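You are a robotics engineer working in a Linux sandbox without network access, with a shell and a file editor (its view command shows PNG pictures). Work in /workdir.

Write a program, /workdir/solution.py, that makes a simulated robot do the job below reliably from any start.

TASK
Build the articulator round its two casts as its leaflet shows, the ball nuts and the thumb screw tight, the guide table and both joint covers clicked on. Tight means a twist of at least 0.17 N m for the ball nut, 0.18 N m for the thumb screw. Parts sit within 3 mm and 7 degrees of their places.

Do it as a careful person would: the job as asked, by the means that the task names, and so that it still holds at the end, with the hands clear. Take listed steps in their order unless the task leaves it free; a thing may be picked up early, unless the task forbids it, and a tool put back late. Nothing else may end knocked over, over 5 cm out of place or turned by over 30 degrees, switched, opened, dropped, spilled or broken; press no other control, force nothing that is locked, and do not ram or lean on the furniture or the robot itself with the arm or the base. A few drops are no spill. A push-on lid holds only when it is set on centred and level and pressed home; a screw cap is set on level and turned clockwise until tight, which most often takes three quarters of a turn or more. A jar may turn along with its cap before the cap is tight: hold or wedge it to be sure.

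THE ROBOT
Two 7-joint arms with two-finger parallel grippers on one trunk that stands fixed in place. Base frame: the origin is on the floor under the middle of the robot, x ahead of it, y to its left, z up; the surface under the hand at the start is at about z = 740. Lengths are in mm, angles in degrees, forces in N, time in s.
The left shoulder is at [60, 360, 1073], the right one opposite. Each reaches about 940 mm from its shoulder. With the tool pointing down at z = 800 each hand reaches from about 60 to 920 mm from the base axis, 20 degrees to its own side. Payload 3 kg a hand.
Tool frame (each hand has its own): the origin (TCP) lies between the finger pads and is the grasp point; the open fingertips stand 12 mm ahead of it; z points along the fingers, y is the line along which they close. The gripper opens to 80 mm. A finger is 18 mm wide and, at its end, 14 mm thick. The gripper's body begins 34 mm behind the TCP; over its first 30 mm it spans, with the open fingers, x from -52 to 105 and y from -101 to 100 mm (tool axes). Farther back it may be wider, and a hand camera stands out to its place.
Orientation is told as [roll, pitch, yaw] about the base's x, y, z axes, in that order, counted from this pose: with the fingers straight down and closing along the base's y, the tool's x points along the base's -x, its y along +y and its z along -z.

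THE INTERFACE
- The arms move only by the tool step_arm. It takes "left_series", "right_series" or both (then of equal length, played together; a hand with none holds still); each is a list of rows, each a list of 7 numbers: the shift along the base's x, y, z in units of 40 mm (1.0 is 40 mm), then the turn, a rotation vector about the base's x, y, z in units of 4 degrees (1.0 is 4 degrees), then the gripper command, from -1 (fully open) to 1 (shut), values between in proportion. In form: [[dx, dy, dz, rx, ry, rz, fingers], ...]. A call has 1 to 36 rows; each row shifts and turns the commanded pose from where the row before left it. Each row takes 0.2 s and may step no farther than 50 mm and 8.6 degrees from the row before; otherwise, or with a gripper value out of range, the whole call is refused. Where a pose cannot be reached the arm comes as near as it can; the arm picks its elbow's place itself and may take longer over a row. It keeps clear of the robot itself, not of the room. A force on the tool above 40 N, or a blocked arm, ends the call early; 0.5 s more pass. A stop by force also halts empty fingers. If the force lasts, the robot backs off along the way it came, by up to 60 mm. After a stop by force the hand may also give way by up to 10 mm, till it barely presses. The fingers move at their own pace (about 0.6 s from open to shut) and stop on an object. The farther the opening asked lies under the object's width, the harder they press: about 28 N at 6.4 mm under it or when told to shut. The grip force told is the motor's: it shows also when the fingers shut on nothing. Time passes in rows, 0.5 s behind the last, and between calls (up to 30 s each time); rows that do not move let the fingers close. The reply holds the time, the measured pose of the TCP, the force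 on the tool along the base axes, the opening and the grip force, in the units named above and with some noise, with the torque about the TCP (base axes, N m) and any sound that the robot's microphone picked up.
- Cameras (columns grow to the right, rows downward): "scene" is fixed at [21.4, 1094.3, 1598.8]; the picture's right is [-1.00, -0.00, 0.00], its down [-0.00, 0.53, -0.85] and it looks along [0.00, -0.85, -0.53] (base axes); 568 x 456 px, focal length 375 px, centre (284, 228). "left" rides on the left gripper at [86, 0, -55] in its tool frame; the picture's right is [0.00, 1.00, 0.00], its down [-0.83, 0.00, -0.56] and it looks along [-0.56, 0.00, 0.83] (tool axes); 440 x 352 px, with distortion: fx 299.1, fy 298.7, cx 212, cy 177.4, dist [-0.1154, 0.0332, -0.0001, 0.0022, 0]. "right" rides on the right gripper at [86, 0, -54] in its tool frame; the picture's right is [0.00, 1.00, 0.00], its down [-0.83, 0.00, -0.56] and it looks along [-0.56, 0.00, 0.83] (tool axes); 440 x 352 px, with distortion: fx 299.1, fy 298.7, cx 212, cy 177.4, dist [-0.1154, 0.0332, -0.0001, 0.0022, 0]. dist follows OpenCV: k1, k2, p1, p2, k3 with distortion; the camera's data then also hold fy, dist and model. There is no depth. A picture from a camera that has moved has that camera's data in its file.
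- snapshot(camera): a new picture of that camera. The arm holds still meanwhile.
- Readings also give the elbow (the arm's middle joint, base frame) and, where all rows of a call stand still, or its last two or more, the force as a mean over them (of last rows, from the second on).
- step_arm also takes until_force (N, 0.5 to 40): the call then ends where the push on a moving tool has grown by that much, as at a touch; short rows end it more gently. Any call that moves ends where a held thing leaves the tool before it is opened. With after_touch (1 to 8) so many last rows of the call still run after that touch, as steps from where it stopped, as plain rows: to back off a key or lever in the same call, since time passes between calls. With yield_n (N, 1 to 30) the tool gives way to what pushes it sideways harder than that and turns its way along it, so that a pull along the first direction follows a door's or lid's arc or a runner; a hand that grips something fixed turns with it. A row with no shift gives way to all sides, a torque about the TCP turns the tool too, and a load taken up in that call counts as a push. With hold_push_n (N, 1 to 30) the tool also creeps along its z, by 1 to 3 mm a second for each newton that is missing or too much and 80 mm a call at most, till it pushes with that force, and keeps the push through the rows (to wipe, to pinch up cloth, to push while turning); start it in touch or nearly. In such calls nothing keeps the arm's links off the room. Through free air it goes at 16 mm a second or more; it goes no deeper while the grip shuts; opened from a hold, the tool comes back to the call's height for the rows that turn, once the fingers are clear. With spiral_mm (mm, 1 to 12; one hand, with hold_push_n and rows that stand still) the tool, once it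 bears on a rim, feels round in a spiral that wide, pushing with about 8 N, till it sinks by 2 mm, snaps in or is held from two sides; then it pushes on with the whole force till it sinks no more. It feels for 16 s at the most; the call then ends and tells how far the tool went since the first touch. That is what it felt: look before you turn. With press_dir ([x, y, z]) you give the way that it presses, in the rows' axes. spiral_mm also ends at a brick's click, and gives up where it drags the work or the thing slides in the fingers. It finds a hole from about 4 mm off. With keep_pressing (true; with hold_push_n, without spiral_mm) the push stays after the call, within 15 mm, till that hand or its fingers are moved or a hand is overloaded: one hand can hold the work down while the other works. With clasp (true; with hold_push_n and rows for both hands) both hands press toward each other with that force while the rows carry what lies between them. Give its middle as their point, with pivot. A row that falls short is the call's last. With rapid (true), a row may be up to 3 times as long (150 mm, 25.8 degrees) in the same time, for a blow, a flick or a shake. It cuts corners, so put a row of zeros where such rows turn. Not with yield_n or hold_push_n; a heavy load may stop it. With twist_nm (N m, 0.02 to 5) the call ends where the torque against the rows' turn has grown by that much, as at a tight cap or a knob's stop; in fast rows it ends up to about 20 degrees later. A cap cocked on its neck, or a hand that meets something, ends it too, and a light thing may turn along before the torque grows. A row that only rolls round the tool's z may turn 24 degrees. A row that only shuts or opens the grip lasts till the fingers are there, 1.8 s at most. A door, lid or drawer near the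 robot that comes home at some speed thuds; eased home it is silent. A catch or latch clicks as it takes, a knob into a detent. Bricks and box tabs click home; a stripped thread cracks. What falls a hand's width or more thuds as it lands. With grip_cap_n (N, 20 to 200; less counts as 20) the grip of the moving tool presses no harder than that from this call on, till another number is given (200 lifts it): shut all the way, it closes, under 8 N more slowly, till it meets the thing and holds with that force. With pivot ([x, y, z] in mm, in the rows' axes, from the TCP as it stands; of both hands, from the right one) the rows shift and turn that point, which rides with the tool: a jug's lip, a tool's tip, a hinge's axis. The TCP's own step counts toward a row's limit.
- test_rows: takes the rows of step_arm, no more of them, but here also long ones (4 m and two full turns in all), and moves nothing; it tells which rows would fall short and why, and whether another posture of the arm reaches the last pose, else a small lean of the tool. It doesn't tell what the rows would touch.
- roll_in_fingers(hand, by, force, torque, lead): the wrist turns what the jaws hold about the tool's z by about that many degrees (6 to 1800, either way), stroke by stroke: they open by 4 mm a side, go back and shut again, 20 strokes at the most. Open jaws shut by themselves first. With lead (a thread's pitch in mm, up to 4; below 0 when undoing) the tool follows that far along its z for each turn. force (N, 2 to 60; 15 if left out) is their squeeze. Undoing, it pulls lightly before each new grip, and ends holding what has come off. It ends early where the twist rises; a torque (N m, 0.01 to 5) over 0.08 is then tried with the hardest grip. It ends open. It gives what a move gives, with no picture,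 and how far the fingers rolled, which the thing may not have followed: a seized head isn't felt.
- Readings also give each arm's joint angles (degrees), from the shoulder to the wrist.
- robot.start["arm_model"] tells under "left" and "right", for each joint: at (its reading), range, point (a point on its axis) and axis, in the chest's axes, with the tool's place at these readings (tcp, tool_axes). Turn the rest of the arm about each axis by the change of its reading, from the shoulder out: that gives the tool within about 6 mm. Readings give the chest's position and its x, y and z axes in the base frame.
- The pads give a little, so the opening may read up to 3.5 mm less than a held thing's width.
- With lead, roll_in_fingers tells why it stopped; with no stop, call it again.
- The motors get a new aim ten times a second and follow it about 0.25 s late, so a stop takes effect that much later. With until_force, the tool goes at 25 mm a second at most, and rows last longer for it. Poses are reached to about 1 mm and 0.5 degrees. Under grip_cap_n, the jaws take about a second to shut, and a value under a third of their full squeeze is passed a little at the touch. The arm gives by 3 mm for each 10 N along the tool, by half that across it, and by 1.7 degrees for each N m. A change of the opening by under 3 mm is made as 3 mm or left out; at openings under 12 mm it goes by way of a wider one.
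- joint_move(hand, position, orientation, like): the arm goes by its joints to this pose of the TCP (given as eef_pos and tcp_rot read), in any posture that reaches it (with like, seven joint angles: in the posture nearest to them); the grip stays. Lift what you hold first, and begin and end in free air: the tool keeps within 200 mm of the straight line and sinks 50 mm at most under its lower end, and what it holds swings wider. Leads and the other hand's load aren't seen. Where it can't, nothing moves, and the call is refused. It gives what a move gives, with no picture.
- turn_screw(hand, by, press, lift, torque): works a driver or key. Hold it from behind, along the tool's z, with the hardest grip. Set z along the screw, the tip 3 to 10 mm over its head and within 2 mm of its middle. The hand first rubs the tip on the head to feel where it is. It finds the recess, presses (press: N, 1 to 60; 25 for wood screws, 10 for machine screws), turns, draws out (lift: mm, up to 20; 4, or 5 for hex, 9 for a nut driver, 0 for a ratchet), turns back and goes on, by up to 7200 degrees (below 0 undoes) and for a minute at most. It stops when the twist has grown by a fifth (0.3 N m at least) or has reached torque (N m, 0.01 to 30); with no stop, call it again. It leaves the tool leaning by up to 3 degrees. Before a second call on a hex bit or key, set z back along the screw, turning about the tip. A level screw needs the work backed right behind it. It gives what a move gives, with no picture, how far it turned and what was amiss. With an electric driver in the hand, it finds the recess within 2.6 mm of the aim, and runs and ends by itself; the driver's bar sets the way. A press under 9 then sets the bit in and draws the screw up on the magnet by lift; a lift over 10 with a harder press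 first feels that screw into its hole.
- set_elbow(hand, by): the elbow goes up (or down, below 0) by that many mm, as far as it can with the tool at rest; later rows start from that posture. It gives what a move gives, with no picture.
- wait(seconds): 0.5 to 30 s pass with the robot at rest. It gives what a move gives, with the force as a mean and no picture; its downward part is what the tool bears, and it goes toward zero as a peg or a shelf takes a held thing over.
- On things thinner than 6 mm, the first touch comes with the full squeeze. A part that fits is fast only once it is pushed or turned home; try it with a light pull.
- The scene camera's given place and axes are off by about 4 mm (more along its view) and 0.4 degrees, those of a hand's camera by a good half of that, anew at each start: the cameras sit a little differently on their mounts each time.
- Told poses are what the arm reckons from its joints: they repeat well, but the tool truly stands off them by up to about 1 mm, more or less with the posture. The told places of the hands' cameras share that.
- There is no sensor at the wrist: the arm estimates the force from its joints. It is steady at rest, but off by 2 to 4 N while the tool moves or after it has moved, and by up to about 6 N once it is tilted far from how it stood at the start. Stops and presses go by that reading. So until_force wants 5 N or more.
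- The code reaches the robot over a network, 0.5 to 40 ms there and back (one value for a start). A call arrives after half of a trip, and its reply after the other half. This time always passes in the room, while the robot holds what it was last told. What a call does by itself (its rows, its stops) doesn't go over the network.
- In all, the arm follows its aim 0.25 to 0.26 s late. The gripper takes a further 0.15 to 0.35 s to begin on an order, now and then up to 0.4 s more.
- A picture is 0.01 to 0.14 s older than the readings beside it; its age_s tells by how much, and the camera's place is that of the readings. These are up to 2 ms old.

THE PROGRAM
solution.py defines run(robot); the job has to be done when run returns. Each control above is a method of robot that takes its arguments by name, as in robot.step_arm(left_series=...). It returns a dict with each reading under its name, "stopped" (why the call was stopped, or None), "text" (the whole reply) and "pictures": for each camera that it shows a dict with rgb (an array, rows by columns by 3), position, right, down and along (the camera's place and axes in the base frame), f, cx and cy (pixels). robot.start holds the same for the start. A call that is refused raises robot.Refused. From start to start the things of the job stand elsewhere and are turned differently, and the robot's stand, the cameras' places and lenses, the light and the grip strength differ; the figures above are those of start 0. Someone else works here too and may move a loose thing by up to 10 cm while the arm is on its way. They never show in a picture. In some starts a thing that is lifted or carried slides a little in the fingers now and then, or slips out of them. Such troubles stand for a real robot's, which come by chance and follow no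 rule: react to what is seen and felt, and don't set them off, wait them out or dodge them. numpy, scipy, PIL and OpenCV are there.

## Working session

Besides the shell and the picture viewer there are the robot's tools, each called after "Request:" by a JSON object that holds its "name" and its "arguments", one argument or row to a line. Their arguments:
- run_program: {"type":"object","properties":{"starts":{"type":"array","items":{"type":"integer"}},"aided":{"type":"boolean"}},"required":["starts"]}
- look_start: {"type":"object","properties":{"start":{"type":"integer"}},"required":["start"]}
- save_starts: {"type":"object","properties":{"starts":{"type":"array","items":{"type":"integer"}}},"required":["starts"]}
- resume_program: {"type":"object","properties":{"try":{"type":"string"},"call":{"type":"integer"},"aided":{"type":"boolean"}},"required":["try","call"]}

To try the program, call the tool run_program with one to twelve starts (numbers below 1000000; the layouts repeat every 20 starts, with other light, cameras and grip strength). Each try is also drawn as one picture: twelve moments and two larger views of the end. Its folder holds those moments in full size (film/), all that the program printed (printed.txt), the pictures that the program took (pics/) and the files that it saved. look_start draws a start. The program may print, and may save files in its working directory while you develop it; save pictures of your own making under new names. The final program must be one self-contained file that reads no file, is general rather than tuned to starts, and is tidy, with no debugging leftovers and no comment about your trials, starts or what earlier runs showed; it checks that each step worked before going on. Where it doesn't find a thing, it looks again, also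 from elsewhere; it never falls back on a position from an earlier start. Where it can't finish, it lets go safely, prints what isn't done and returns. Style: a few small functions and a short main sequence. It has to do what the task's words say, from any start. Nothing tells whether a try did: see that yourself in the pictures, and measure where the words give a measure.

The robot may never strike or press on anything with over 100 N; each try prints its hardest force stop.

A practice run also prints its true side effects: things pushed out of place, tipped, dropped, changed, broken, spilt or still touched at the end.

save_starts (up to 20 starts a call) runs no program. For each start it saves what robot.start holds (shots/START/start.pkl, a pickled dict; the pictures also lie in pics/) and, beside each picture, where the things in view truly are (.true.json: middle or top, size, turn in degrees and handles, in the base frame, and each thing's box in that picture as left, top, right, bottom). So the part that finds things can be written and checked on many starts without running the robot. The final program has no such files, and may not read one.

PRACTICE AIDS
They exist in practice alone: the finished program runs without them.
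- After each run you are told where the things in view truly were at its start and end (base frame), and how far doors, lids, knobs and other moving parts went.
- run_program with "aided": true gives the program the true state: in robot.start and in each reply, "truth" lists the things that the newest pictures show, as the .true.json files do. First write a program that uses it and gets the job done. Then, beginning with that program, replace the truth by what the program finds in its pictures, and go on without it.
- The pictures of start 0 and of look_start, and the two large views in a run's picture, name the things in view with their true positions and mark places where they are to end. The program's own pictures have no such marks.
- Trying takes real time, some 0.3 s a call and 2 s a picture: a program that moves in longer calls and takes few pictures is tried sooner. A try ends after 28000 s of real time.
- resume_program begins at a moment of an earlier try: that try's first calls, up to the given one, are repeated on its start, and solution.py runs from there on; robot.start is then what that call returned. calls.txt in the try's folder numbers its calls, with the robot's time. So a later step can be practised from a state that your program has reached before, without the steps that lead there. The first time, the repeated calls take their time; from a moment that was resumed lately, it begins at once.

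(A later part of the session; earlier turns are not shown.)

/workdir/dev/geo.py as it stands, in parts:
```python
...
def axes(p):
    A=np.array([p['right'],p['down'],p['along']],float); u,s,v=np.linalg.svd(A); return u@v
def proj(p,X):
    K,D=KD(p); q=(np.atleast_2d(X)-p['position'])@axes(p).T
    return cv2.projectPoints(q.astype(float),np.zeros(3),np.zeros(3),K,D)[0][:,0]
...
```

Request:
{"name": "run_program", "arguments": {
  "starts": [10,11,12,13,14,15,16,17,18,19],
  "aided": true
}}

```text
start 10: the program ran to its end; ended at 63 s after 47 calls; force stops 0; side effects: none; picture: runs/009_start10/film.png
truly, at the start (base frame, mm): lower articulator frame middle [601.0, -70.0, 791.0], turned -87.0 degrees; articulator pillar middle [714.0, -250.0, 799.0], turned -88.0 degrees; articulator pillar middle [716.0, -300.0, 799.0], turned -88.0 degrees; articulator crossbar middle [667.0, 96.0, 745.0], turned -85.0 degrees; lower mounting plate middle [397.0, -222.0, 747.0], turned -28.0 degrees; mounted lower cast middle [638.0, -260.0, 757.0], turned -77.0 degrees; wax bite record middle [463.0, -79.0, 744.0], turned -2.0 degrees; mounted upper cast middle [525.0, -363.0, 759.0], turned -32.0 degrees; upper mounting plate middle [386.0, -323.0, 745.0], turned 108.0 degrees; upper articulator frame middle [548.0, 97.0, 745.0], turned -91.0 degrees; incisal pin middle [717.0, -349.0, 804.0], turned -88.0 degrees; ball nut middle [371.0, 63.0, 752.0], turned 138.0 degrees; ball nut middle [429.0, 4.0, 752.0], turned 87.0 degrees; incisal guide table middle [452.0, -138.0, 749.0], turned 111.0 degrees; thumb screw middle [542.0, 69.0, 764.0], turned -1.0 degrees; joint cover middle [756.0, 111.0, 747.0], turned 19.0 degrees
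truly, at the end (base frame, mm): lower articulator frame middle [601.0, -70.0, 791.0], turned -87.0 degrees; articulator pillar middle [714.0, -250.0, 799.0], turned -88.0 degrees; articulator pillar middle [716.0, -300.0, 799.0], turned -88.0 degrees; articulator crossbar middle [667.0, 96.0, 745.0], turned -85.0 degrees; lower mounting plate middle [397.0, -222.0, 747.0], turned -28.0 degrees; mounted lower cast middle [638.0, -260.0, 757.0], turned -77.0 degrees; wax bite record middle [463.0, -79.0, 744.0], turned -2.0 degrees; mounted upper cast middle [525.0, -363.0, 759.0], turned -32.0 degrees; upper mounting plate middle [386.0, -323.0, 745.0], turned 108.0 degrees; upper articulator frame middle [548.0, 97.0, 745.0], turned -91.0 degrees; ball nut middle [371.0, 63.0, 752.0], turned 138.0 degrees; ball nut middle [429.0, 4.0, 752.0], turned 87.0 degrees; incisal guide table middle [452.0, -138.0, 749.0], turned 111.0 degrees; thumb screw middle [542.0, 69.0, 764.0], turned -1.0 degrees; joint cover middle [599.0, -177.0, 747.0], turned -56.0 degrees; lower flask half middle [495.0, -553.0, 755.0], turned -90.0 degrees
real 42.90301561355591

start 11: the program ran to its end; ended at 59 s after 47 calls; force stops 0; side effects: none; picture: runs/009_start11/film.png
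truly, at the start (base frame, mm): lower articulator frame middle [576.0, -93.0, 791.0], turned -83.0 degrees; articulator pillar middle [731.0, -269.0, 799.0], turned -99.0 degrees; articulator pillar middle [723.0, -319.0, 799.0], turned -99.0 degrees; articulator crossbar middle [674.0, 104.0, 745.0], turned -90.0 degrees; lower mounting plate middle [589.0, -235.0, 747.0], turned -68.0 degrees; mounted lower cast middle [364.0, -79.0, 757.0], turned -88.0 degrees; wax bite record middle [729.0, -182.0, 744.0], turned -89.0 degrees; mounted upper cast middle [556.0, -340.0, 759.0], turned 81.0 degrees; upper mounting plate middle [440.0, -277.0, 745.0], turned -144.0 degrees; upper articulator frame middle [555.0, 106.0, 745.0], turned -86.0 degrees; incisal pin middle [715.0, -367.0, 804.0], turned -99.0 degrees; ball nut middle [425.0, 27.0, 752.0], turned 88.0 degrees; ball nut middle [392.0, 112.0, 752.0], turned 154.0 degrees; incisal guide table middle [535.0, 143.0, 749.0], turned 99.0 degrees; thumb screw middle [732.0, -137.0, 758.0], turned -71.0 degrees; joint cover middle [747.0, 180.0, 747.0], turned 146.0 degrees
truly, at the end (base frame, mm): lower articulator frame middle [576.0, -93.0, 791.0], turned -83.0 degrees; articulator pillar middle [723.0, -319.0, 799.0], turned -99.0 degrees; articulator crossbar middle [674.0, 104.0, 745.0], turned -90.0 degrees; lower mounting plate middle [589.0, -235.0, 747.0], turned -68.0 degrees; mounted lower cast middle [364.0, -79.0, 757.0], turned -88.0 degrees; wax bite record middle [729.0, -182.0, 744.0], turned -89.0 degrees; mounted upper cast middle [556.0, -340.0, 759.0], turned 81.0 degrees; upper mounting plate middle [440.0, -277.0, 745.0], turned -144.0 degrees; upper articulator frame middle [555.0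, 106.0, 745.0], turned -86.0 degrees; incisal pin middle [715.0, -367.0, 804.0], turned -99.0 degrees; ball nut middle [425.0, 27.0, 752.0], turned 88.0 degrees; ball nut middle [392.0, 112.0, 752.0], turned 154.0 degrees; incisal guide table middle [535.0, 143.0, 749.0], turned 99.0 degrees; joint cover middle [747.0, 180.0, 747.0], turned 146.0 degrees; joint cover middle [425.0, -167.0, 747.0], turned -124.0 degrees; bridge mould middle [495.0, -450.0, 753.0], turned -90.0 degrees
short right [559. -47. 895.] [560.2 -49.6 896. ]
short right [ 400 -600 1040] [ 519.7 -328.7  962.1]
short left [435. 240. 969.] [432.6 241.4 968.5]
short left [659. -40. 980.] [660.  -39.5 981.2]
short left [659. 100. 980.] [658.3  98.7 978.1]
real 40.86364221572876

start 12: the program ran to its end; ended at 61 s after 47 calls; force stops 0; side effects: none; picture: runs/009_start12/film.png
truly, at the start (base frame, mm): lower articulator frame middle [572.0, -176.0, 791.0], turned -94.0 degrees; articulator pillar middle [701.0, -383.0, 799.0], turned -91.0 degrees; articulator pillar middle [700.0, -433.0, 799.0], turned -91.0 degrees; articulator crossbar middle [676.0, -11.0, 745.0], turned -87.0 degrees; lower mounting plate middle [498.0, -323.0, 747.0], turned -57.0 degrees; mounted lower cast middle [599.0, -313.0, 757.0], turned 91.0 degrees; wax bite record middle [727.0, -208.0, 744.0], turned -155.0 degrees; mounted upper cast middle [532.0, -459.0, 759.0], turned -10.0 degrees; upper mounting plate middle [358.0, -314.0, 745.0], turned -143.0 degrees; upper articulator frame middle [547.0, -10.0, 745.0], turned -90.0 degrees; incisal pin middle [699.0, -481.0, 804.0], turned -91.0 degrees; ball nut middle [406.0, 84.0, 752.0], turned 10.0 degrees; ball nut middle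 [689.0, -310.0, 752.0], turned 71.0 degrees; incisal guide table middle [690.0, 70.0, 749.0], turned 75.0 degrees; thumb screw middle [553.0, 143.0, 758.0], turned -175.0 degrees; joint cover middle [371.0, 10.0, 747.0], turned -132.0 degrees
truly, at the end (base frame, mm): lower articulator frame middle [572.0, -176.0, 791.0], turned -94.0 degrees; articulator pillar middle [701.0, -383.0, 799.0], turned -91.0 degrees; articulator pillar middle [700.0, -433.0, 799.0], turned -91.0 degrees; articulator crossbar middle [676.0, -11.0, 745.0], turned -87.0 degrees; lower mounting plate middle [498.0, -323.0, 747.0], turned -57.0 degrees; mounted lower cast middle [599.0, -313.0, 757.0], turned 91.0 degrees; wax bite record middle [727.0, -208.0, 744.0], turned -155.0 degrees; mounted upper cast middle [532.0, -459.0, 759.0], turned -10.0 degrees; upper mounting plate middle [358.0, -314.0, 745.0], turned -143.0 degrees; upper articulator frame middle [547.0, -10.0, 745.0], turned -90.0 degrees; incisal pin middle [699.0, -481.0, 804.0], turned -91.0 degrees; ball nut middle [406.0, 84.0, 752.0], turned 10.0 degrees; ball nut middle [689.0, -310.0, 752.0], turned 71.0 degrees; incisal guide table middle [690.0, 70.0, 749.0], turned 75.0 degrees; thumb screw middle [553.0, 143.0, 758.0], turned -175.0 degrees; joint cover middle [431.0, -130.0, 747.0], turned 82.0 degrees
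short right [ 555. -130.  895.] [ 555.7 -132.4  895.3]
short right [ 400 -600 1040] [ 520.9 -363.5  960.2]
short left [ 555. -222.  895.] [ 556.5 -220.4  895.3]
short left [ 436. -176.  899.] [ 434.6 -177.6  899. ]
short left [ 400  520 1040] [497.  210.8 976.1]
real 40.70735311508179

start 13: the program ran to its end; ended at 62 s after 47 calls; force stops 0; side effects: none; picture: runs/009_start13/film.png
truly, at the start (base frame, mm): lower articulator frame middle [672.0, 4.0, 791.0], turned -85.0 degrees; articulator pillar middle [822.0, -150.0, 799.0], turned -90.0 degrees; articulator pillar middle [822.0, -200.0, 799.0], turned -90.0 degrees; articulator crossbar middle [776.0, 194.0, 745.0], turned -89.0 degrees; lower mounting plate middle [595.0, -172.0, 747.0], turned -87.0 degrees; mounted lower cast middle [681.0, -140.0, 757.0], turned -95.0 degrees; wax bite record middle [822.0, -58.0, 744.0], turned -93.0 degrees; mounted upper cast middle [682.0, -229.0, 759.0], turned -94.0 degrees; upper mounting plate middle [484.0, -173.0, 745.0], turned 84.0 degrees; upper articulator frame middle [603.0, 232.0, 745.0], turned -52.0 degrees; incisal pin middle [822.0, -249.0, 804.0], turned -90.0 degrees; ball nut middle [523.0, 24.0, 752.0], turned -116.0 degrees; ball nut middle [584.0, -241.0, 752.0], turned -102.0 degrees; incisal guide table middle [771.0, 195.0, 759.0], turned -57.0 degrees; thumb screw middle [782.0, -192.0, 758.0], turned -35.0 degrees; joint cover middle [823.0, 250.0, 747.0], turned -119.0 degrees
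truly, at the end (base frame, mm): lower articulator frame middle [672.0, 4.0, 791.0], turned -85.0 degrees; articulator pillar middle [822.0, -150.0, 799.0], turned -90.0 degrees; articulator pillar middle [822.0, -200.0, 799.0], turned -90.0 degrees; articulator crossbar middle [776.0, 194.0, 745.0], turned -89.0 degrees; lower mounting plate middle [595.0, -172.0, 747.0], turned -87.0 degrees; mounted lower cast middle [681.0, -140.0, 757.0], turned -95.0 degrees; wax bite record middle [822.0, -58.0, 744.0], turned -93.0 degrees; mounted upper cast middle [682.0, -229.0, 759.0], turned -94.0 degrees; upper mounting plate middle [484.0, -173.0, 745.0], turned 84.0 degrees; upper articulator frame middle [603.0, 232.0, 745.0], turned -52.0 degrees; incisal pin middle [822.0, -249.0, 804.0], turned -90.0 degrees; ball nut middle [523.0, 24.0, 752.0], turned -116.0 degrees; ball nut middle [584.0, -241.0, 752.0], turned -102.0 degrees; incisal guide table middle [771.0, 195.0, 759.0], turned -57.0 degrees; joint cover middle [823.0, 250.0, 747.0], turned -119.0 degrees; joint cover middle [506.0, -51.0, 747.0], turned 147.0 degrees
short right [536.   4. 899.] [536.7   1.6 900.1]
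short right [ 400 -600 1040] [ 567.  -285.7  965.7]
short left [659. 100. 980.] [659.3  98.  979.8]
real 41.54018568992615

start 14: the program ran to its end; ended at 57 s after 47 calls; force stops 0; side effects: none; picture: runs/009_start14/film.png
truly, at the start (base frame, mm): lower articulator frame middle [668.0, -34.0, 791.0], turned -90.0 degrees; articulator pillar middle [837.0, -212.0, 799.0], turned -89.0 degrees; articulator pillar middle [837.0, -262.0, 799.0], turned -89.0 degrees; articulator crossbar middle [770.0, 145.0, 745.0], turned -90.0 degrees; lower mounting plate middle [517.0, -153.0, 747.0], turned 1.0 degrees; mounted lower cast middle [537.0, 51.0, 757.0], turned 96.0 degrees; wax bite record middle [657.0, -187.0, 744.0], turned -136.0 degrees; mounted upper cast middle [730.0, -292.0, 759.0], turned -78.0 degrees; upper mounting plate middle [489.0, -251.0, 745.0], turned 92.0 degrees; upper articulator frame middle [647.0, 185.0, 745.0], turned -92.0 degrees; incisal pin middle [838.0, -311.0, 804.0], turned -90.0 degrees; ball nut middle [844.0, 202.0, 752.0], turned -32.0 degrees; ball nut middle [809.0, -70.0, 752.0], turned 55.0 degrees; incisal guide table middle [744.0, 109.0, 749.0], turned -44.0 degrees; thumb screw middle [720.0, 226.0, 764.0], turned 133.0 degrees; joint cover middle [811.0, 147.0, 747.0], turned 3.0 degrees
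truly, at the end (base frame, mm): lower articulator frame middle [668.0, -34.0, 791.0], turned -90.0 degrees; articulator pillar middle [837.0, -212.0, 799.0], turned -89.0 degrees; articulator pillar middle [837.0, -262.0, 799.0], turned -89.0 degrees; articulator crossbar middle [770.0, 145.0, 745.0], turned -90.0 degrees; lower mounting plate middle [517.0, -153.0, 747.0], turned 1.0 degrees; mounted lower cast middle [537.0, 51.0, 757.0], turned 96.0 degrees; wax bite record middle [657.0, -187.0, 744.0], turned -136.0 degrees; mounted upper cast middle [730.0, -292.0, 759.0], turned -78.0 degrees; upper mounting plate middle [489.0, -251.0, 745.0], turned 92.0 degrees; upper articulator frame middle [647.0, 185.0, 745.0], turned -92.0 degrees; incisal pin middle [838.0, -311.0, 804.0], turned -90.0 degrees; ball nut middle [844.0, 202.0, 752.0], turned -32.0 degrees; ball nut middle [809.0, -70.0, 752.0], turned 55.0 degrees; incisal guide table middle [744.0, 109.0, 749.0], turned -44.0 degrees; joint cover middle [811.0, 147.0, 747.0], turned 3.0 degrees; joint cover middle [528.0, -62.0, 747.0], turned 131.0 degrees
short right [ 400 -600 1040] [ 566.5 -299.4  963.8]
short left [435. 240. 969.] [434.3 242.  969.1]
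short left [ 400  520 1040] [555.3 246.9 968.5]
real 39.211949586868286

start 15: the program ran to its end; ended at 59 s after 47 calls; force stops 0; side effects: none; picture: runs/009_start15/film.png
truly, at the start (base frame, mm): lower articulator frame middle [643.0, -119.0, 791.0], turned -89.0 degrees; articulator pillar middle [759.0, -327.0, 799.0], turned -83.0 degrees; articulator pillar middle [765.0, -377.0, 799.0], turned -83.0 degrees; articulator crossbar middle [719.0, 68.0, 745.0], turned -92.0 degrees; mounted lower cast middle [669.0, -249.0, 757.0], turned 112.0 degrees; wax bite record middle [775.0, -227.0, 744.0], turned -83.0 degrees; mounted upper cast middle [643.0, -374.0, 759.0], turned 173.0 degrees; upper mounting plate middle [555.0, -354.0, 745.0], turned 90.0 degrees; upper articulator frame middle [603.0, 57.0, 745.0], turned -87.0 degrees; incisal pin middle [771.0, -425.0, 804.0], turned -83.0 degrees; ball nut middle [474.0, 110.0, 752.0], turned -162.0 degrees; ball nut middle [516.0, -63.0, 752.0], turned 3.0 degrees; incisal guide table middle [759.0, -139.0, 749.0], turned 177.0 degrees; thumb screw middle [469.0, -192.0, 758.0], turned -147.0 degrees; joint cover middle [485.0, -1.0, 747.0], turned 101.0 degrees; joint cover middle [790.0, 80.0, 747.0], turned 132.0 degrees
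truly, at the end (base frame, mm): lower articulator frame middle [643.0, -119.0, 791.0], turned -89.0 degrees; articulator pillar middle [759.0, -327.0, 799.0], turned -83.0 degrees; articulator pillar middle [765.0, -377.0, 799.0], turned -83.0 degrees; articulator crossbar middle [719.0, 68.0, 745.0], turned -92.0 degrees; lower mounting plate middle [372.0, -199.0, 747.0], turned -47.0 degrees; mounted lower cast middle [669.0, -249.0, 757.0], turned 112.0 degrees; wax bite record middle [775.0, -227.0, 744.0], turned -83.0 degrees; mounted upper cast middle [643.0, -374.0, 759.0], turned 173.0 degrees; upper mounting plate middle [555.0, -354.0, 745.0], turned 90.0 degrees; upper articulator frame middle [603.0, 57.0, 745.0], turned -87.0 degrees; incisal pin middle [771.0, -425.0, 804.0], turned -83.0 degrees; ball nut middle [474.0, 110.0, 752.0], turned -162.0 degrees; ball nut middle [516.0, -63.0, 752.0], turned 3.0 degrees; incisal guide table middle [759.0, -139.0, 749.0], turned 177.0 degrees; thumb screw middle [469.0, -192.0, 758.0], turned -147.0 degrees; joint cover middle [485.0, -1.0, 747.0], turned 101.0 degrees
short right [ 400 -600 1040] [ 559.8 -336.9  962. ]
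short left [659. -40. 980.] [659.5 -38.1 981. ]
short left [659. 100. 980.] [658.1  97.  979.1]
short left [ 626. -165.  895.] [ 627.7 -163.5  896.4]
short left [ 656. -119.  865.] [ 645.  -118.9  866.6]
short left [ 400  520 1040] [537.3 219.6 973. ]
real 40.36936354637146

start 16: the program ran to its end; ended at 61 s after 47 calls; force stops 0; side effects: none; picture: runs/009_start16/film.png
truly, at the start (base frame, mm): lower articulator frame middle [608.0, -165.0, 791.0], turned -89.0 degrees; articulator pillar middle [718.0, -387.0, 799.0], turned -91.0 degrees; articulator pillar middle [717.0, -437.0, 799.0], turned -91.0 degrees; articulator crossbar middle [670.0, -5.0, 745.0], turned -90.0 degrees; lower mounting plate middle [372.0, -296.0, 747.0], turned 125.0 degrees; mounted lower cast middle [562.0, -331.0, 757.0], turned -91.0 degrees; wax bite record middle [731.0, -311.0, 744.0], turned -89.0 degrees; mounted upper cast middle [393.0, -191.0, 759.0], turned 149.0 degrees; upper mounting plate middle [483.0, -447.0, 745.0], turned -23.0 degrees; upper articulator frame middle [548.0, -10.0, 745.0], turned -90.0 degrees; incisal pin middle [715.0, -486.0, 804.0], turned -91.0 degrees; ball nut middle [722.0, 45.0, 752.0], turned 15.0 degrees; ball nut middle [470.0, -226.0, 752.0], turned -99.0 degrees; incisal guide table middle [658.0, -333.0, 749.0], turned 133.0 degrees; thumb screw middle [631.0, -450.0, 758.0], turned -51.0 degrees; joint cover middle [384.0, 8.0, 747.0], turned 138.0 degrees
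truly, at the end (base frame, mm): lower articulator frame middle [608.0, -165.0, 791.0], turned -89.0 degrees; articulator pillar middle [718.0, -387.0, 799.0], turned -91.0 degrees; articulator pillar middle [717.0, -437.0, 799.0], turned -91.0 degrees; articulator crossbar middle [670.0, -5.0, 745.0], turned -90.0 degrees; lower mounting plate middle [372.0, -296.0, 747.0], turned 125.0 degrees; mounted lower cast middle [562.0, -331.0, 757.0], turned -91.0 degrees; wax bite record middle [731.0, -311.0, 744.0], turned -89.0 degrees; mounted upper cast middle [393.0, -191.0, 759.0], turned 149.0 degrees; upper mounting plate middle [483.0, -447.0, 745.0], turned -23.0 degrees; upper articulator frame middle [548.0, -10.0, 745.0], turned -90.0 degrees; incisal pin middle [715.0, -486.0, 804.0], turned -91.0 degrees; ball nut middle [470.0, -226.0, 752.0], turned -99.0 degrees; incisal guide table middle [658.0, -333.0, 749.0], turned 133.0 degrees; thumb screw middle [631.0, -450.0, 758.0], turned -51.0 degrees; joint cover middle [384.0, 8.0, 747.0], turned 138.0 degrees; pillar rack middle [717.0, -437.0, 763.0], turned -91.0 degrees
short right [ 435. -110.  969.] [ 435.4 -111.8  969.5]
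short right [ 400 -600 1040] [ 542.  -357.   958.7]
short left [435. 100. 969.] [434.6 102.3 969.1]
short left [ 621. -165.  865.] [ 609.3 -164.6  866.9]
real 41.04215097427368

start 17: the program ran to its end; ended at 56 s after 47 calls; force stops 0; side effects: none; picture: runs/009_start17/film.png
truly, at the start (base frame, mm): lower articulator frame middle [628.0, -142.0, 791.0], turned -72.0 degrees; articulator pillar middle [764.0, -323.0, 799.0], turned -84.0 degrees; articulator pillar middle [769.0, -373.0, 799.0], turned -84.0 degrees; articulator crossbar middle [720.0, 45.0, 745.0], turned -90.0 degrees; lower mounting plate middle [656.0, -314.0, 747.0], turned 139.0 degrees; mounted lower cast middle [470.0, -170.0, 757.0], turned 94.0 degrees; wax bite record middle [777.0, -230.0, 744.0], turned -89.0 degrees; mounted upper cast middle [353.0, -275.0, 759.0], turned -161.0 degrees; upper mounting plate middle [518.0, -311.0, 745.0], turned -71.0 degrees; upper articulator frame middle [594.0, 69.0, 745.0], turned -79.0 degrees; incisal pin middle [774.0, -421.0, 804.0], turned -84.0 degrees; ball nut middle [344.0, -28.0, 752.0], turned 64.0 degrees; ball nut middle [497.0, -79.0, 752.0], turned -11.0 degrees; incisal guide table middle [773.0, 93.0, 749.0], turned 155.0 degrees; thumb screw middle [458.0, -67.0, 758.0], turned -93.0 degrees; joint cover middle [776.0, -138.0, 747.0], turned -72.0 degrees
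truly, at the end (base frame, mm): lower articulator frame middle [628.0, -142.0, 791.0], turned -72.0 degrees; articulator pillar middle [764.0, -323.0, 799.0], turned -84.0 degrees; articulator pillar middle [769.0, -373.0, 799.0], turned -84.0 degrees; articulator crossbar middle [720.0, 45.0, 745.0], turned -90.0 degrees; lower mounting plate middle [656.0, -314.0, 747.0], turned 139.0 degrees; mounted lower cast middle [470.0, -170.0, 757.0], turned 94.0 degrees; wax bite record middle [777.0, -230.0, 744.0], turned -89.0 degrees; mounted upper cast middle [353.0, -275.0, 759.0], turned -161.0 degrees; upper mounting plate middle [518.0, -311.0, 745.0], turned -71.0 degrees; upper articulator frame middle [594.0, 69.0, 745.0], turned -79.0 degrees; incisal pin middle [774.0, -421.0, 804.0], turned -84.0 degrees; ball nut middle [344.0, -28.0, 752.0], turned 64.0 degrees; ball nut middle [497.0, -79.0, 752.0], turned -11.0 degrees; thumb screw middle [458.0, -67.0, 758.0], turned -93.0 degrees; joint cover middle [443.0, -276.0, 747.0], turned -71.0 degrees; bridge mould middle [545.0, -500.0, 753.0], turned -90.0 degrees
short right [ 400 -600 1040] [ 554.1 -346.2  960.2]
short left [ 492. -142.  899.] [ 493.7 -139.5  899.5]
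short left [ 641. -142.  865.] [ 628.4 -140.9  867.7]
short left [ 400  520 1040] [527.  212.7 972.3]
real 38.74925470352173

start 18: the program ran to its end; ended at 61 s after 47 calls; force stops 0; side effects: none; picture: runs/009_start18/film.png
truly, at the start (base frame, mm): lower articulator frame middle [629.0, -159.0, 791.0], turned 94.0 degrees; articulator pillar middle [766.0, -309.0, 799.0], turned -84.0 degrees; articulator pillar middle [771.0, -359.0, 799.0], turned -84.0 degrees; articulator crossbar middle [710.0, 83.0, 745.0], turned -88.0 degrees; lower mounting plate middle [477.0, -302.0, 747.0], turned -154.0 degrees; mounted lower cast middle [677.0, -303.0, 757.0], turned 160.0 degrees; wax bite record middle [767.0, -195.0, 744.0], turned -100.0 degrees; mounted upper cast middle [651.0, -408.0, 759.0], turned 111.0 degrees; upper mounting plate middle [447.0, -413.0, 745.0], turned -139.0 degrees; upper articulator frame middle [575.0, 23.0, 745.0], turned 94.0 degrees; incisal pin middle [776.0, -407.0, 804.0], turned -84.0 degrees; ball nut middle [801.0, 82.0, 752.0], turned -90.0 degrees; ball nut middle [562.0, -269.0, 752.0], turned 175.0 degrees; incisal guide table middle [440.0, -71.0, 749.0], turned -64.0 degrees; thumb screw middle [576.0, 128.0, 758.0], turned -16.0 degrees; joint cover middle [493.0, -134.0, 747.0], turned -43.0 degrees
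truly, at the end (base frame, mm): lower articulator frame middle [629.0, -159.0, 791.0], turned 94.0 degrees; articulator pillar middle [766.0, -309.0, 799.0], turned -84.0 degrees; articulator pillar middle [771.0, -359.0, 799.0], turned -84.0 degrees; articulator crossbar middle [710.0, 83.0, 745.0], turned -88.0 degrees; lower mounting plate middle [477.0, -302.0, 747.0], turned -154.0 degrees; mounted lower cast middle [677.0, -303.0, 757.0], turned 160.0 degrees; wax bite record middle [767.0, -195.0, 744.0], turned -100.0 degrees; mounted upper cast middle [651.0, -408.0, 759.0], turned 111.0 degrees; upper mounting plate middle [447.0, -413.0, 745.0], turned -139.0 degrees; upper articulator frame middle [575.0, 23.0, 745.0], turned 94.0 degrees; incisal pin middle [776.0, -407.0, 804.0], turned -84.0 degrees; ball nut middle [562.0, -269.0, 752.0], turned 175.0 degrees; incisal guide table middle [440.0, -71.0, 749.0], turned -64.0 degrees; joint cover middle [493.0, -134.0, 747.0], turned -43.0 degrees; joint cover middle [428.0, 64.0, 747.0], turned -78.0 degrees; bridge mould middle [545.0, -500.0, 753.0], turned -90.0 degrees
short right [ 659. -270.  980.] [ 658.9 -267.5  980.6]
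short right [ 400 -600 1040] [ 554.9 -353.9  959.6]
short left [ 642. -159.  865.] [ 622.  -158.5  868.6]
short left [ 400  520 1040] [526.9 208.4 974.3]
real 41.2431058883667

start 19: the program ran to its end; ended at 63 s after 47 calls; force stops 0; side effects: none; picture: runs/009_start19/film.png
truly, at the start (base frame, mm): lower articulator frame middle [677.0, -121.0, 791.0], turned -88.0 degrees; articulator pillar middle [840.0, -344.0, 799.0], turned -88.0 degrees; articulator pillar middle [841.0, -394.0, 799.0], turned -88.0 degrees; articulator crossbar middle [773.0, 39.0, 745.0], turned -86.0 degrees; lower mounting plate middle [675.0, -265.0, 747.0], turned -11.0 degrees; mounted lower cast middle [516.0, -114.0, 757.0], turned -87.0 degrees; wax bite record middle [820.0, -248.0, 744.0], turned 168.0 degrees; mounted upper cast middle [641.0, -408.0, 759.0], turned 108.0 degrees; upper mounting plate middle [746.0, -377.0, 745.0], turned -37.0 degrees; upper articulator frame middle [648.0, 40.0, 745.0], turned -90.0 degrees; incisal pin middle [842.0, -443.0, 804.0], turned -88.0 degrees; ball nut middle [832.0, 110.0, 752.0], turned 77.0 degrees; ball nut middle [570.0, -237.0, 752.0], turned -99.0 degrees; incisal guide table middle [648.0, 50.0, 760.0], turned -27.0 degrees; thumb screw middle [870.0, -159.0, 758.0], turned -7.0 degrees; joint cover middle [452.0, 20.0, 747.0], turned -111.0 degrees
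truly, at the end (base frame, mm): lower articulator frame middle [677.0, -121.0, 791.0], turned -88.0 degrees; articulator pillar middle [840.0, -344.0, 799.0], turned -88.0 degrees; articulator pillar middle [841.0, -394.0, 799.0], turned -88.0 degrees; articulator crossbar middle [773.0, 39.0, 745.0], turned -86.0 degrees; lower mounting plate middle [675.0, -265.0, 747.0], turned -11.0 degrees; mounted lower cast middle [516.0, -114.0, 757.0], turned -87.0 degrees; wax bite record middle [820.0, -248.0, 744.0], turned 168.0 degrees; mounted upper cast middle [641.0, -408.0, 759.0], turned 108.0 degrees; upper mounting plate middle [746.0, -377.0, 745.0], turned -37.0 degrees; upper articulator frame middle [648.0, 40.0, 745.0], turned -90.0 degrees; incisal pin middle [842.0, -443.0, 804.0], turned -88.0 degrees; ball nut middle [832.0, 110.0, 752.0], turned 77.0 degrees; ball nut middle [570.0, -237.0, 752.0], turned -99.0 degrees; incisal guide table middle [648.0, 50.0, 760.0], turned -27.0 degrees; thumb screw middle [870.0, -159.0, 758.0], turned -7.0 degrees; joint cover middle [452.0, 20.0, 747.0], turned -111.0 degrees
short right [ 659. -430.  980.] [ 659.7 -428.7  977.9]
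short right [660. -75. 895.] [659.8 -77.1 895.3]
short left [435. 240. 969.] [433.  242.2 968.5]
short left [659. 100. 980.] [659.1  98.  978. ]
short left [ 690. -121.  865.] [ 661.9 -120.5  871.4]
short left [ 726. -121.  895.] [ 715.4 -111.2  896. ]
short left [ 400  520 1040] [ 399.7  522.1 1040.8]
real 40.70673227310181
```

```bash
cd /workdir; cat > dev/data.py <<'E'
import pickle,json,numpy as np,glob
def survey(s): return pickle.load(open(f'/workdir/runs/00{8 if s<10 else 9}_start{s}/pics.pkl','rb'))
def truth(s):
    out=[]
    L=json.load(open(f'/workdir/shots/{s}/pics/000_scene.true.json'))['things']
    for p in survey(s): L=L+(p['truth'] or [])
    for t in L:
        if not any(o['name']==t['name'] and np.linalg.norm(np.subtract(o['centre'],t['centre']))<5 for o in out): out.append(t)
    return out
E
cat > dev/mosaic.py <<'E'
import sys;sys.path.insert(0,'dev')
from geo import *;from data import *
import collections
ims=[];names=collections.defaultdict(list)
for s in range(20):
    P=[p for p in survey(s) if p['tag']=='survey']
    xs=np.arange(930,240,-1.75);ys=np.arange(420,-620,-1.75)
    G=np.stack([*np.meshgrid(xs,ys,indexing='ij'),np.full((len(xs),len(ys)),748.)],-1).reshape(-1,3)
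    best=np.full(len(G),1e9);out=np.zeros((len(G),3),np.uint8)
    for p in P:
        q=(G-p['position'])@axes(p).T; n=q[:,:2]/q[:,2:]; r2=(n**2).sum(1)
        uv=n*(1-.1154*r2+.0332*r2**2)[:,None]*299+[212,177.4]
        ok=(q[:,2]>0)&(r2<1.3)&(uv[:,0]>0)&(uv[:,0]<439)&(uv[:,1]>0)&(uv[:,1]<351)&~((uv[:,1]>255)&(abs(uv[:,0]-214)>100))
        d=np.where(ok,np.linalg.norm(G-p['position'],axis=1),1e9);m=d<best;best[m]=d[m]
        uv=uv.reshape(len(xs),len(ys),2).astype(np.float32)
        out[m]=cv2.remap(p['rgb'],uv[...,0],uv[...,1],cv2.INTER_LINEAR).reshape(-1,3)[m][:,::-1]
    im=out.reshape(len(xs),len(ys),3).copy();cv2.putText(im,str(s),(5,20),0,.7,(0,255,255),2);ims.append(im)
    for t in truth(s): names[t['name']].append((s,t['centre'],t['size']))
for n,l in names.items():
    if len(l)!=20 and len(l)!=40 or 'rack' in n or 'cast base' in n: print(n,len(l),l[0])
cv2.imwrite('v/a.png',np.vstack([np.hstack([ims[k] for k in r]) for r in ([0,1,3],[4,5,7],[13,14,16],[18,19,12])]))
E
python3 dev/mosaic.py
```

```text
joint cover 37 (0, [365.0, -50.0, 747.0], [25.0, 25.0, 14.0])
lower flask half 12 (1, [495.0, -453.0, 755.0], [92.0, 48.0, 29.0])
bridge mould 14 (1, [495.0, -350.0, 753.0], [58.0, 38.0, 26.0])
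pillar rack 6 (1, [671.0, -210.0, 763.0], [132.0, 48.0, 46.0])
screw rack 12 (1, [730.0, 110.0, 753.0], [110.0, 38.0, 26.0])
articulator leaflet 6 (1, [883.0, 14.0, 873.0], [420.0, 193.0, 265.0])
clamp spring 3 (3, [740.0, -430.0, 753.0], [21.0, 21.0, 26.0])
numbered cast base 3 (3, [690.0, 340.0, 757.0], [100.0, 100.0, 34.0])
flask clamp base 1 (6, [550.0, -705.0, 771.0], [148.0, 72.0, 62.0])
molar die 1 (9, [650.0, 322.0, 760.0], [11.0, 14.0, 28.0])
```

View /workdir/v/a.png

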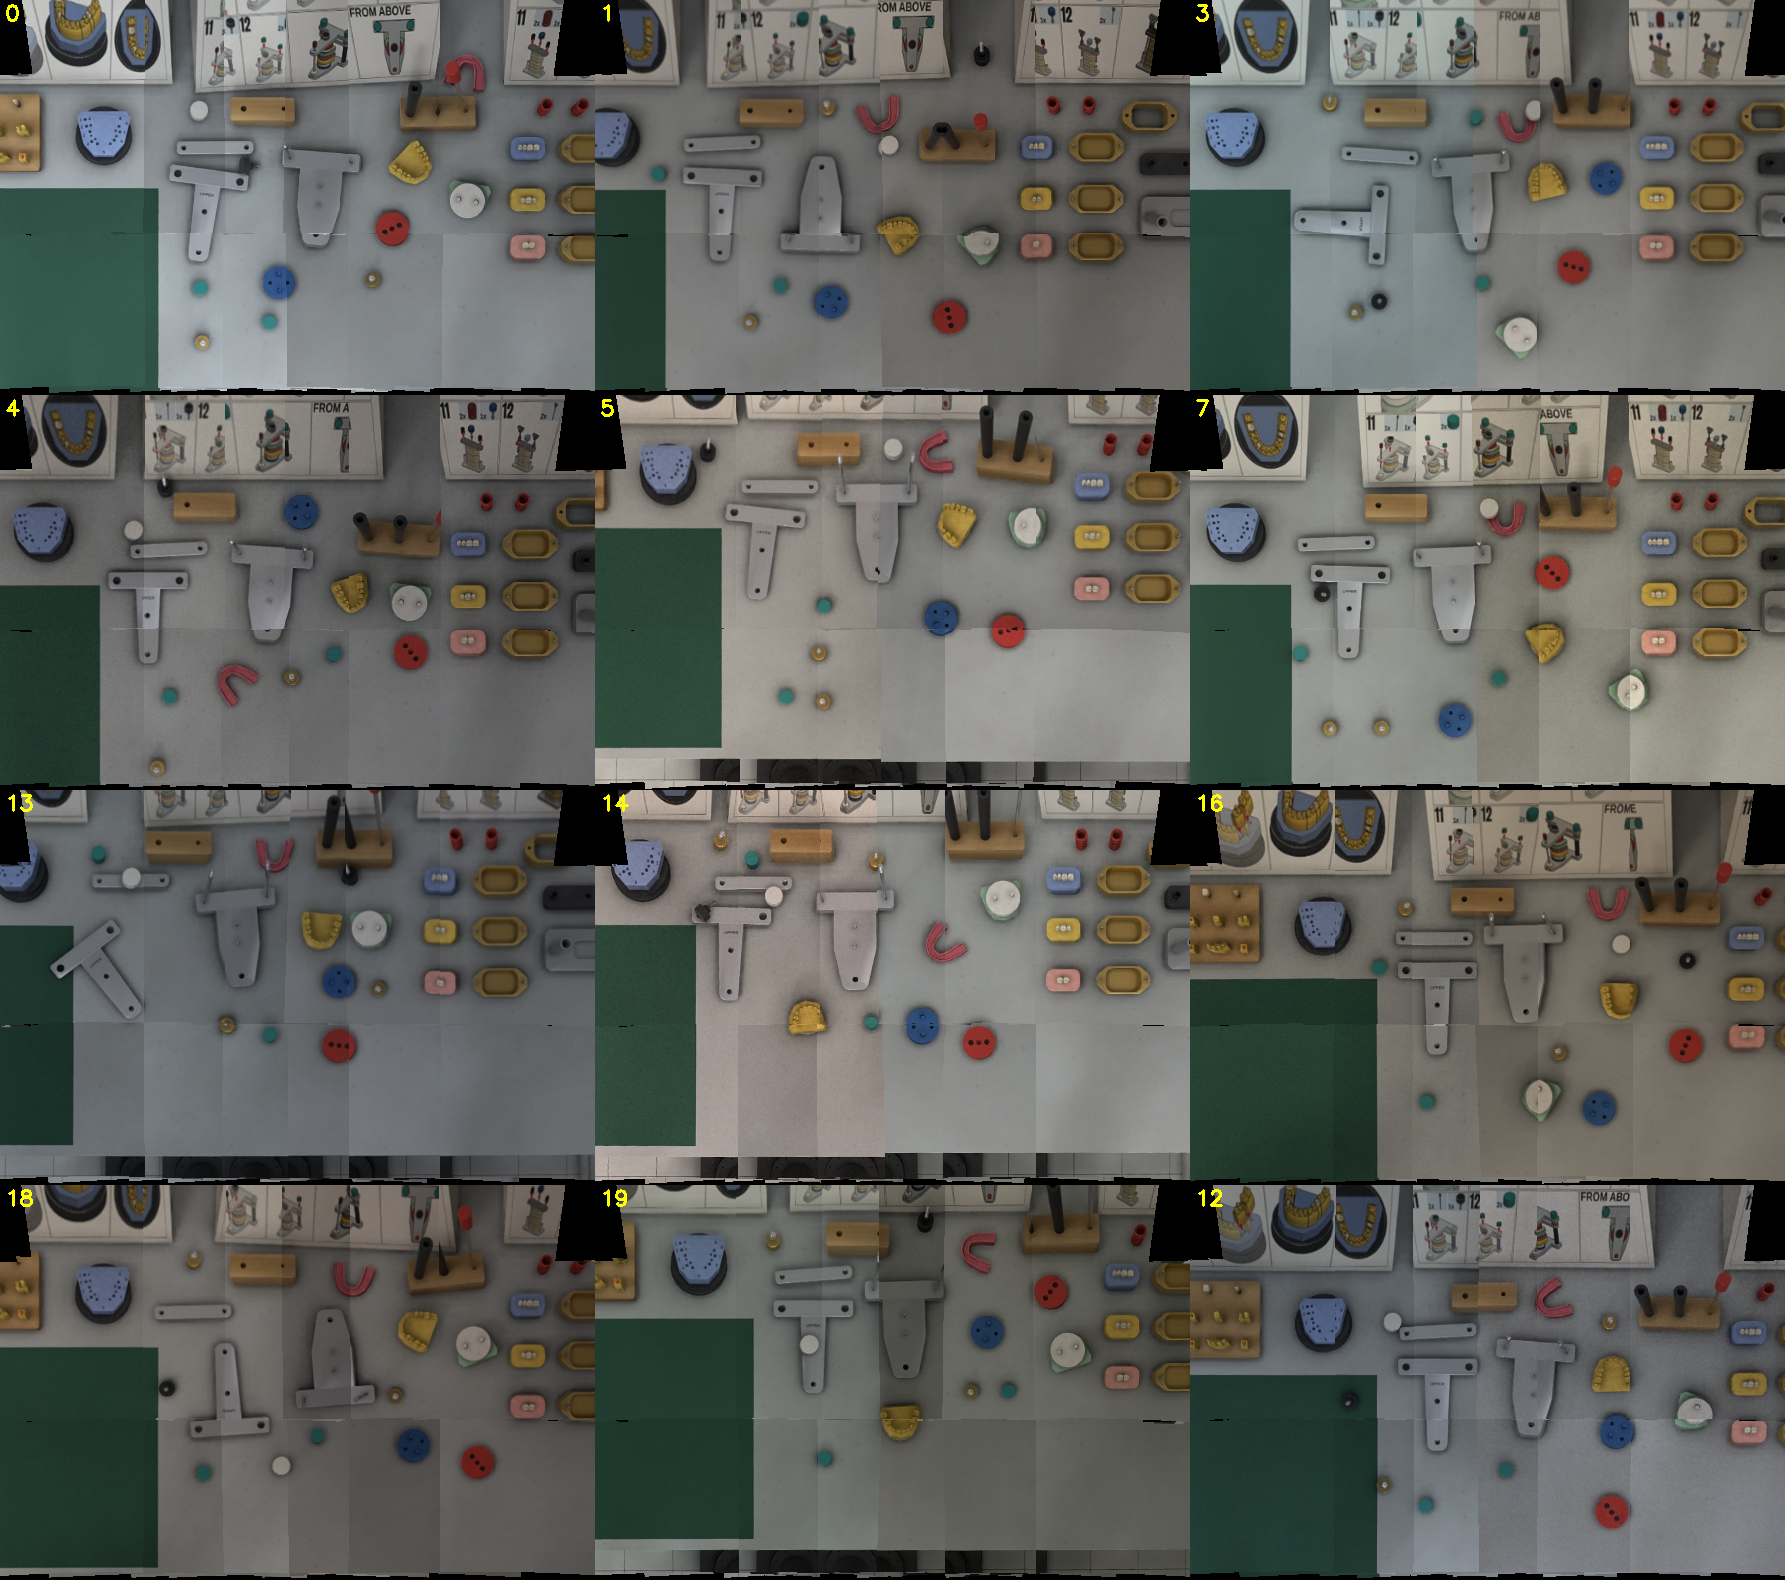

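```bash
cd /workdir
python3 -c "
import sys;sys.path.insert(0,'dev')
from geo import *;from data import *
ims=[]
for s in (2,5,12,16,18):
    P=survey(s);T={t['name']:t for t in truth(s)}
    row=[]
    for n,dz in (('upper mounting plate',4),('ball nut',0),('incisal guide table',5),('thumb screw',0),('articulator crossbar',5)):
        c=np.array(T[n]['centre'])+[0,50*('cross' in n),dz]
        p=min([p for p in P if p['tag']=='survey'],key=lambda p:np.linalg.norm(proj(p,c)[0]-[212,177]))
        u,v=proj(p,c)[0].astype(int)
        row.append(cv2.resize(p['rgb'][v-30:v+30,u-36:u+36,::-1],None,fx=3.5,fy=3.5,interpolation=cv2.INTER_NEAREST))
    ims.append(np.hstack(row))
cv2.imwrite('v/a.png',np.vstack(ims))
for s in range(0,20,2):
    P=survey(s)
    for h in ('right','left'):
        o=[]
        for p in P:
            if p['hand']==h:
                q,R=p['pose']; o.append(np.r_[R.T@(p['position']-q),R.T@p['along'],R.T@p['right']])
        if s<4: print(s,h,np.round(np.mean(o,0),4),np.round(np.std(o,0),4))
    print(s,[np.median(p['rgb'].reshape(-1,3),0).astype(int).tolist() for p in (P[1],P[4],P[13],P[15])], [p['age_s'] for p in P[:4]])
"
```

```text
0 right [ 8.56680e+01  2.21100e-01 -5.55475e+01 -5.63200e-01 -6.00000e-04
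  8.26300e-01 -5.00000e-04  1.00000e+00  4.00000e-04] [0.2267 0.2735 0.1289 0.0008 0.0008 0.0006 0.0006 0.     0.001 ]
0 left [ 8.53141e+01 -3.87400e-01 -5.44960e+01 -5.63300e-01 -4.00000e-04
  8.26200e-01 -6.00000e-04  1.00000e+00  1.00000e-04] [0.383  0.3963 0.1444 0.0007 0.0008 0.0005 0.0005 0.     0.0008]
0 [[124, 128, 131], [114, 115, 115], [158, 165, 170], [120, 126, 130]] [0.043, 0.04, 0.029, 0.037]
2 right [ 8.57676e+01  2.69600e-01 -5.55650e+01 -5.61800e-01  0.00000e+00
  8.27300e-01 -4.00000e-04  1.00000e+00 -2.00000e-04] [0.2818 0.3415 0.1852 0.0006 0.0005 0.0004 0.0005 0.     0.0006]
2 left [ 8.52519e+01 -1.58800e-01 -5.45986e+01 -5.62000e-01 -3.00000e-04
  8.27100e-01 -3.00000e-04  1.00000e+00  2.00000e-04] [4.016e-01 4.461e-01 1.708e-01 5.000e-04 7.000e-04 3.000e-04 5.000e-04
 0.000e+00 8.000e-04]
2 [[122, 122, 117], [109, 107, 101], [126, 129, 127], [112, 114, 112]] [0.13, 0.113, 0.126, 0.106]
4 [[106, 105, 106], [81, 79, 78], [110, 110, 109], [113, 112, 111]] [0.018, 0.028, 0.044, 0.036]
6 [[95, 105, 114], [87, 95, 101], [117, 121, 127], [104, 108, 114]] [0.045, 0.027, 0.043, 0.026]
8 [[103, 102, 102], [87, 83, 81], [113, 110, 109], [105, 102, 101]] [0.083, 0.097, 0.112, 0.09]
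10 [[132, 131, 120], [113, 110, 99], [92, 93, 87], [84, 84, 78]] [0.039, 0.05, 0.044, 0.037]
12 [[118, 120, 123], [99, 99, 100], [113, 119, 125], [88, 90, 93]] [0.019, 0.038, 0.018, 0.021]
14 [[134, 135, 132], [137, 136, 132], [153, 144, 138], [136, 128, 122]] [0.045, 0.041, 0.032, 0.05]
16 [[112, 107, 97], [108, 101, 90], [113, 111, 103], [96, 92, 85]] [0.041, 0.043, 0.037, 0.028]
18 [[82, 79, 76], [94, 89, 85], [110, 107, 104], [101, 98, 95]] [0.024, 0.024, 0.034, 0.044]
```

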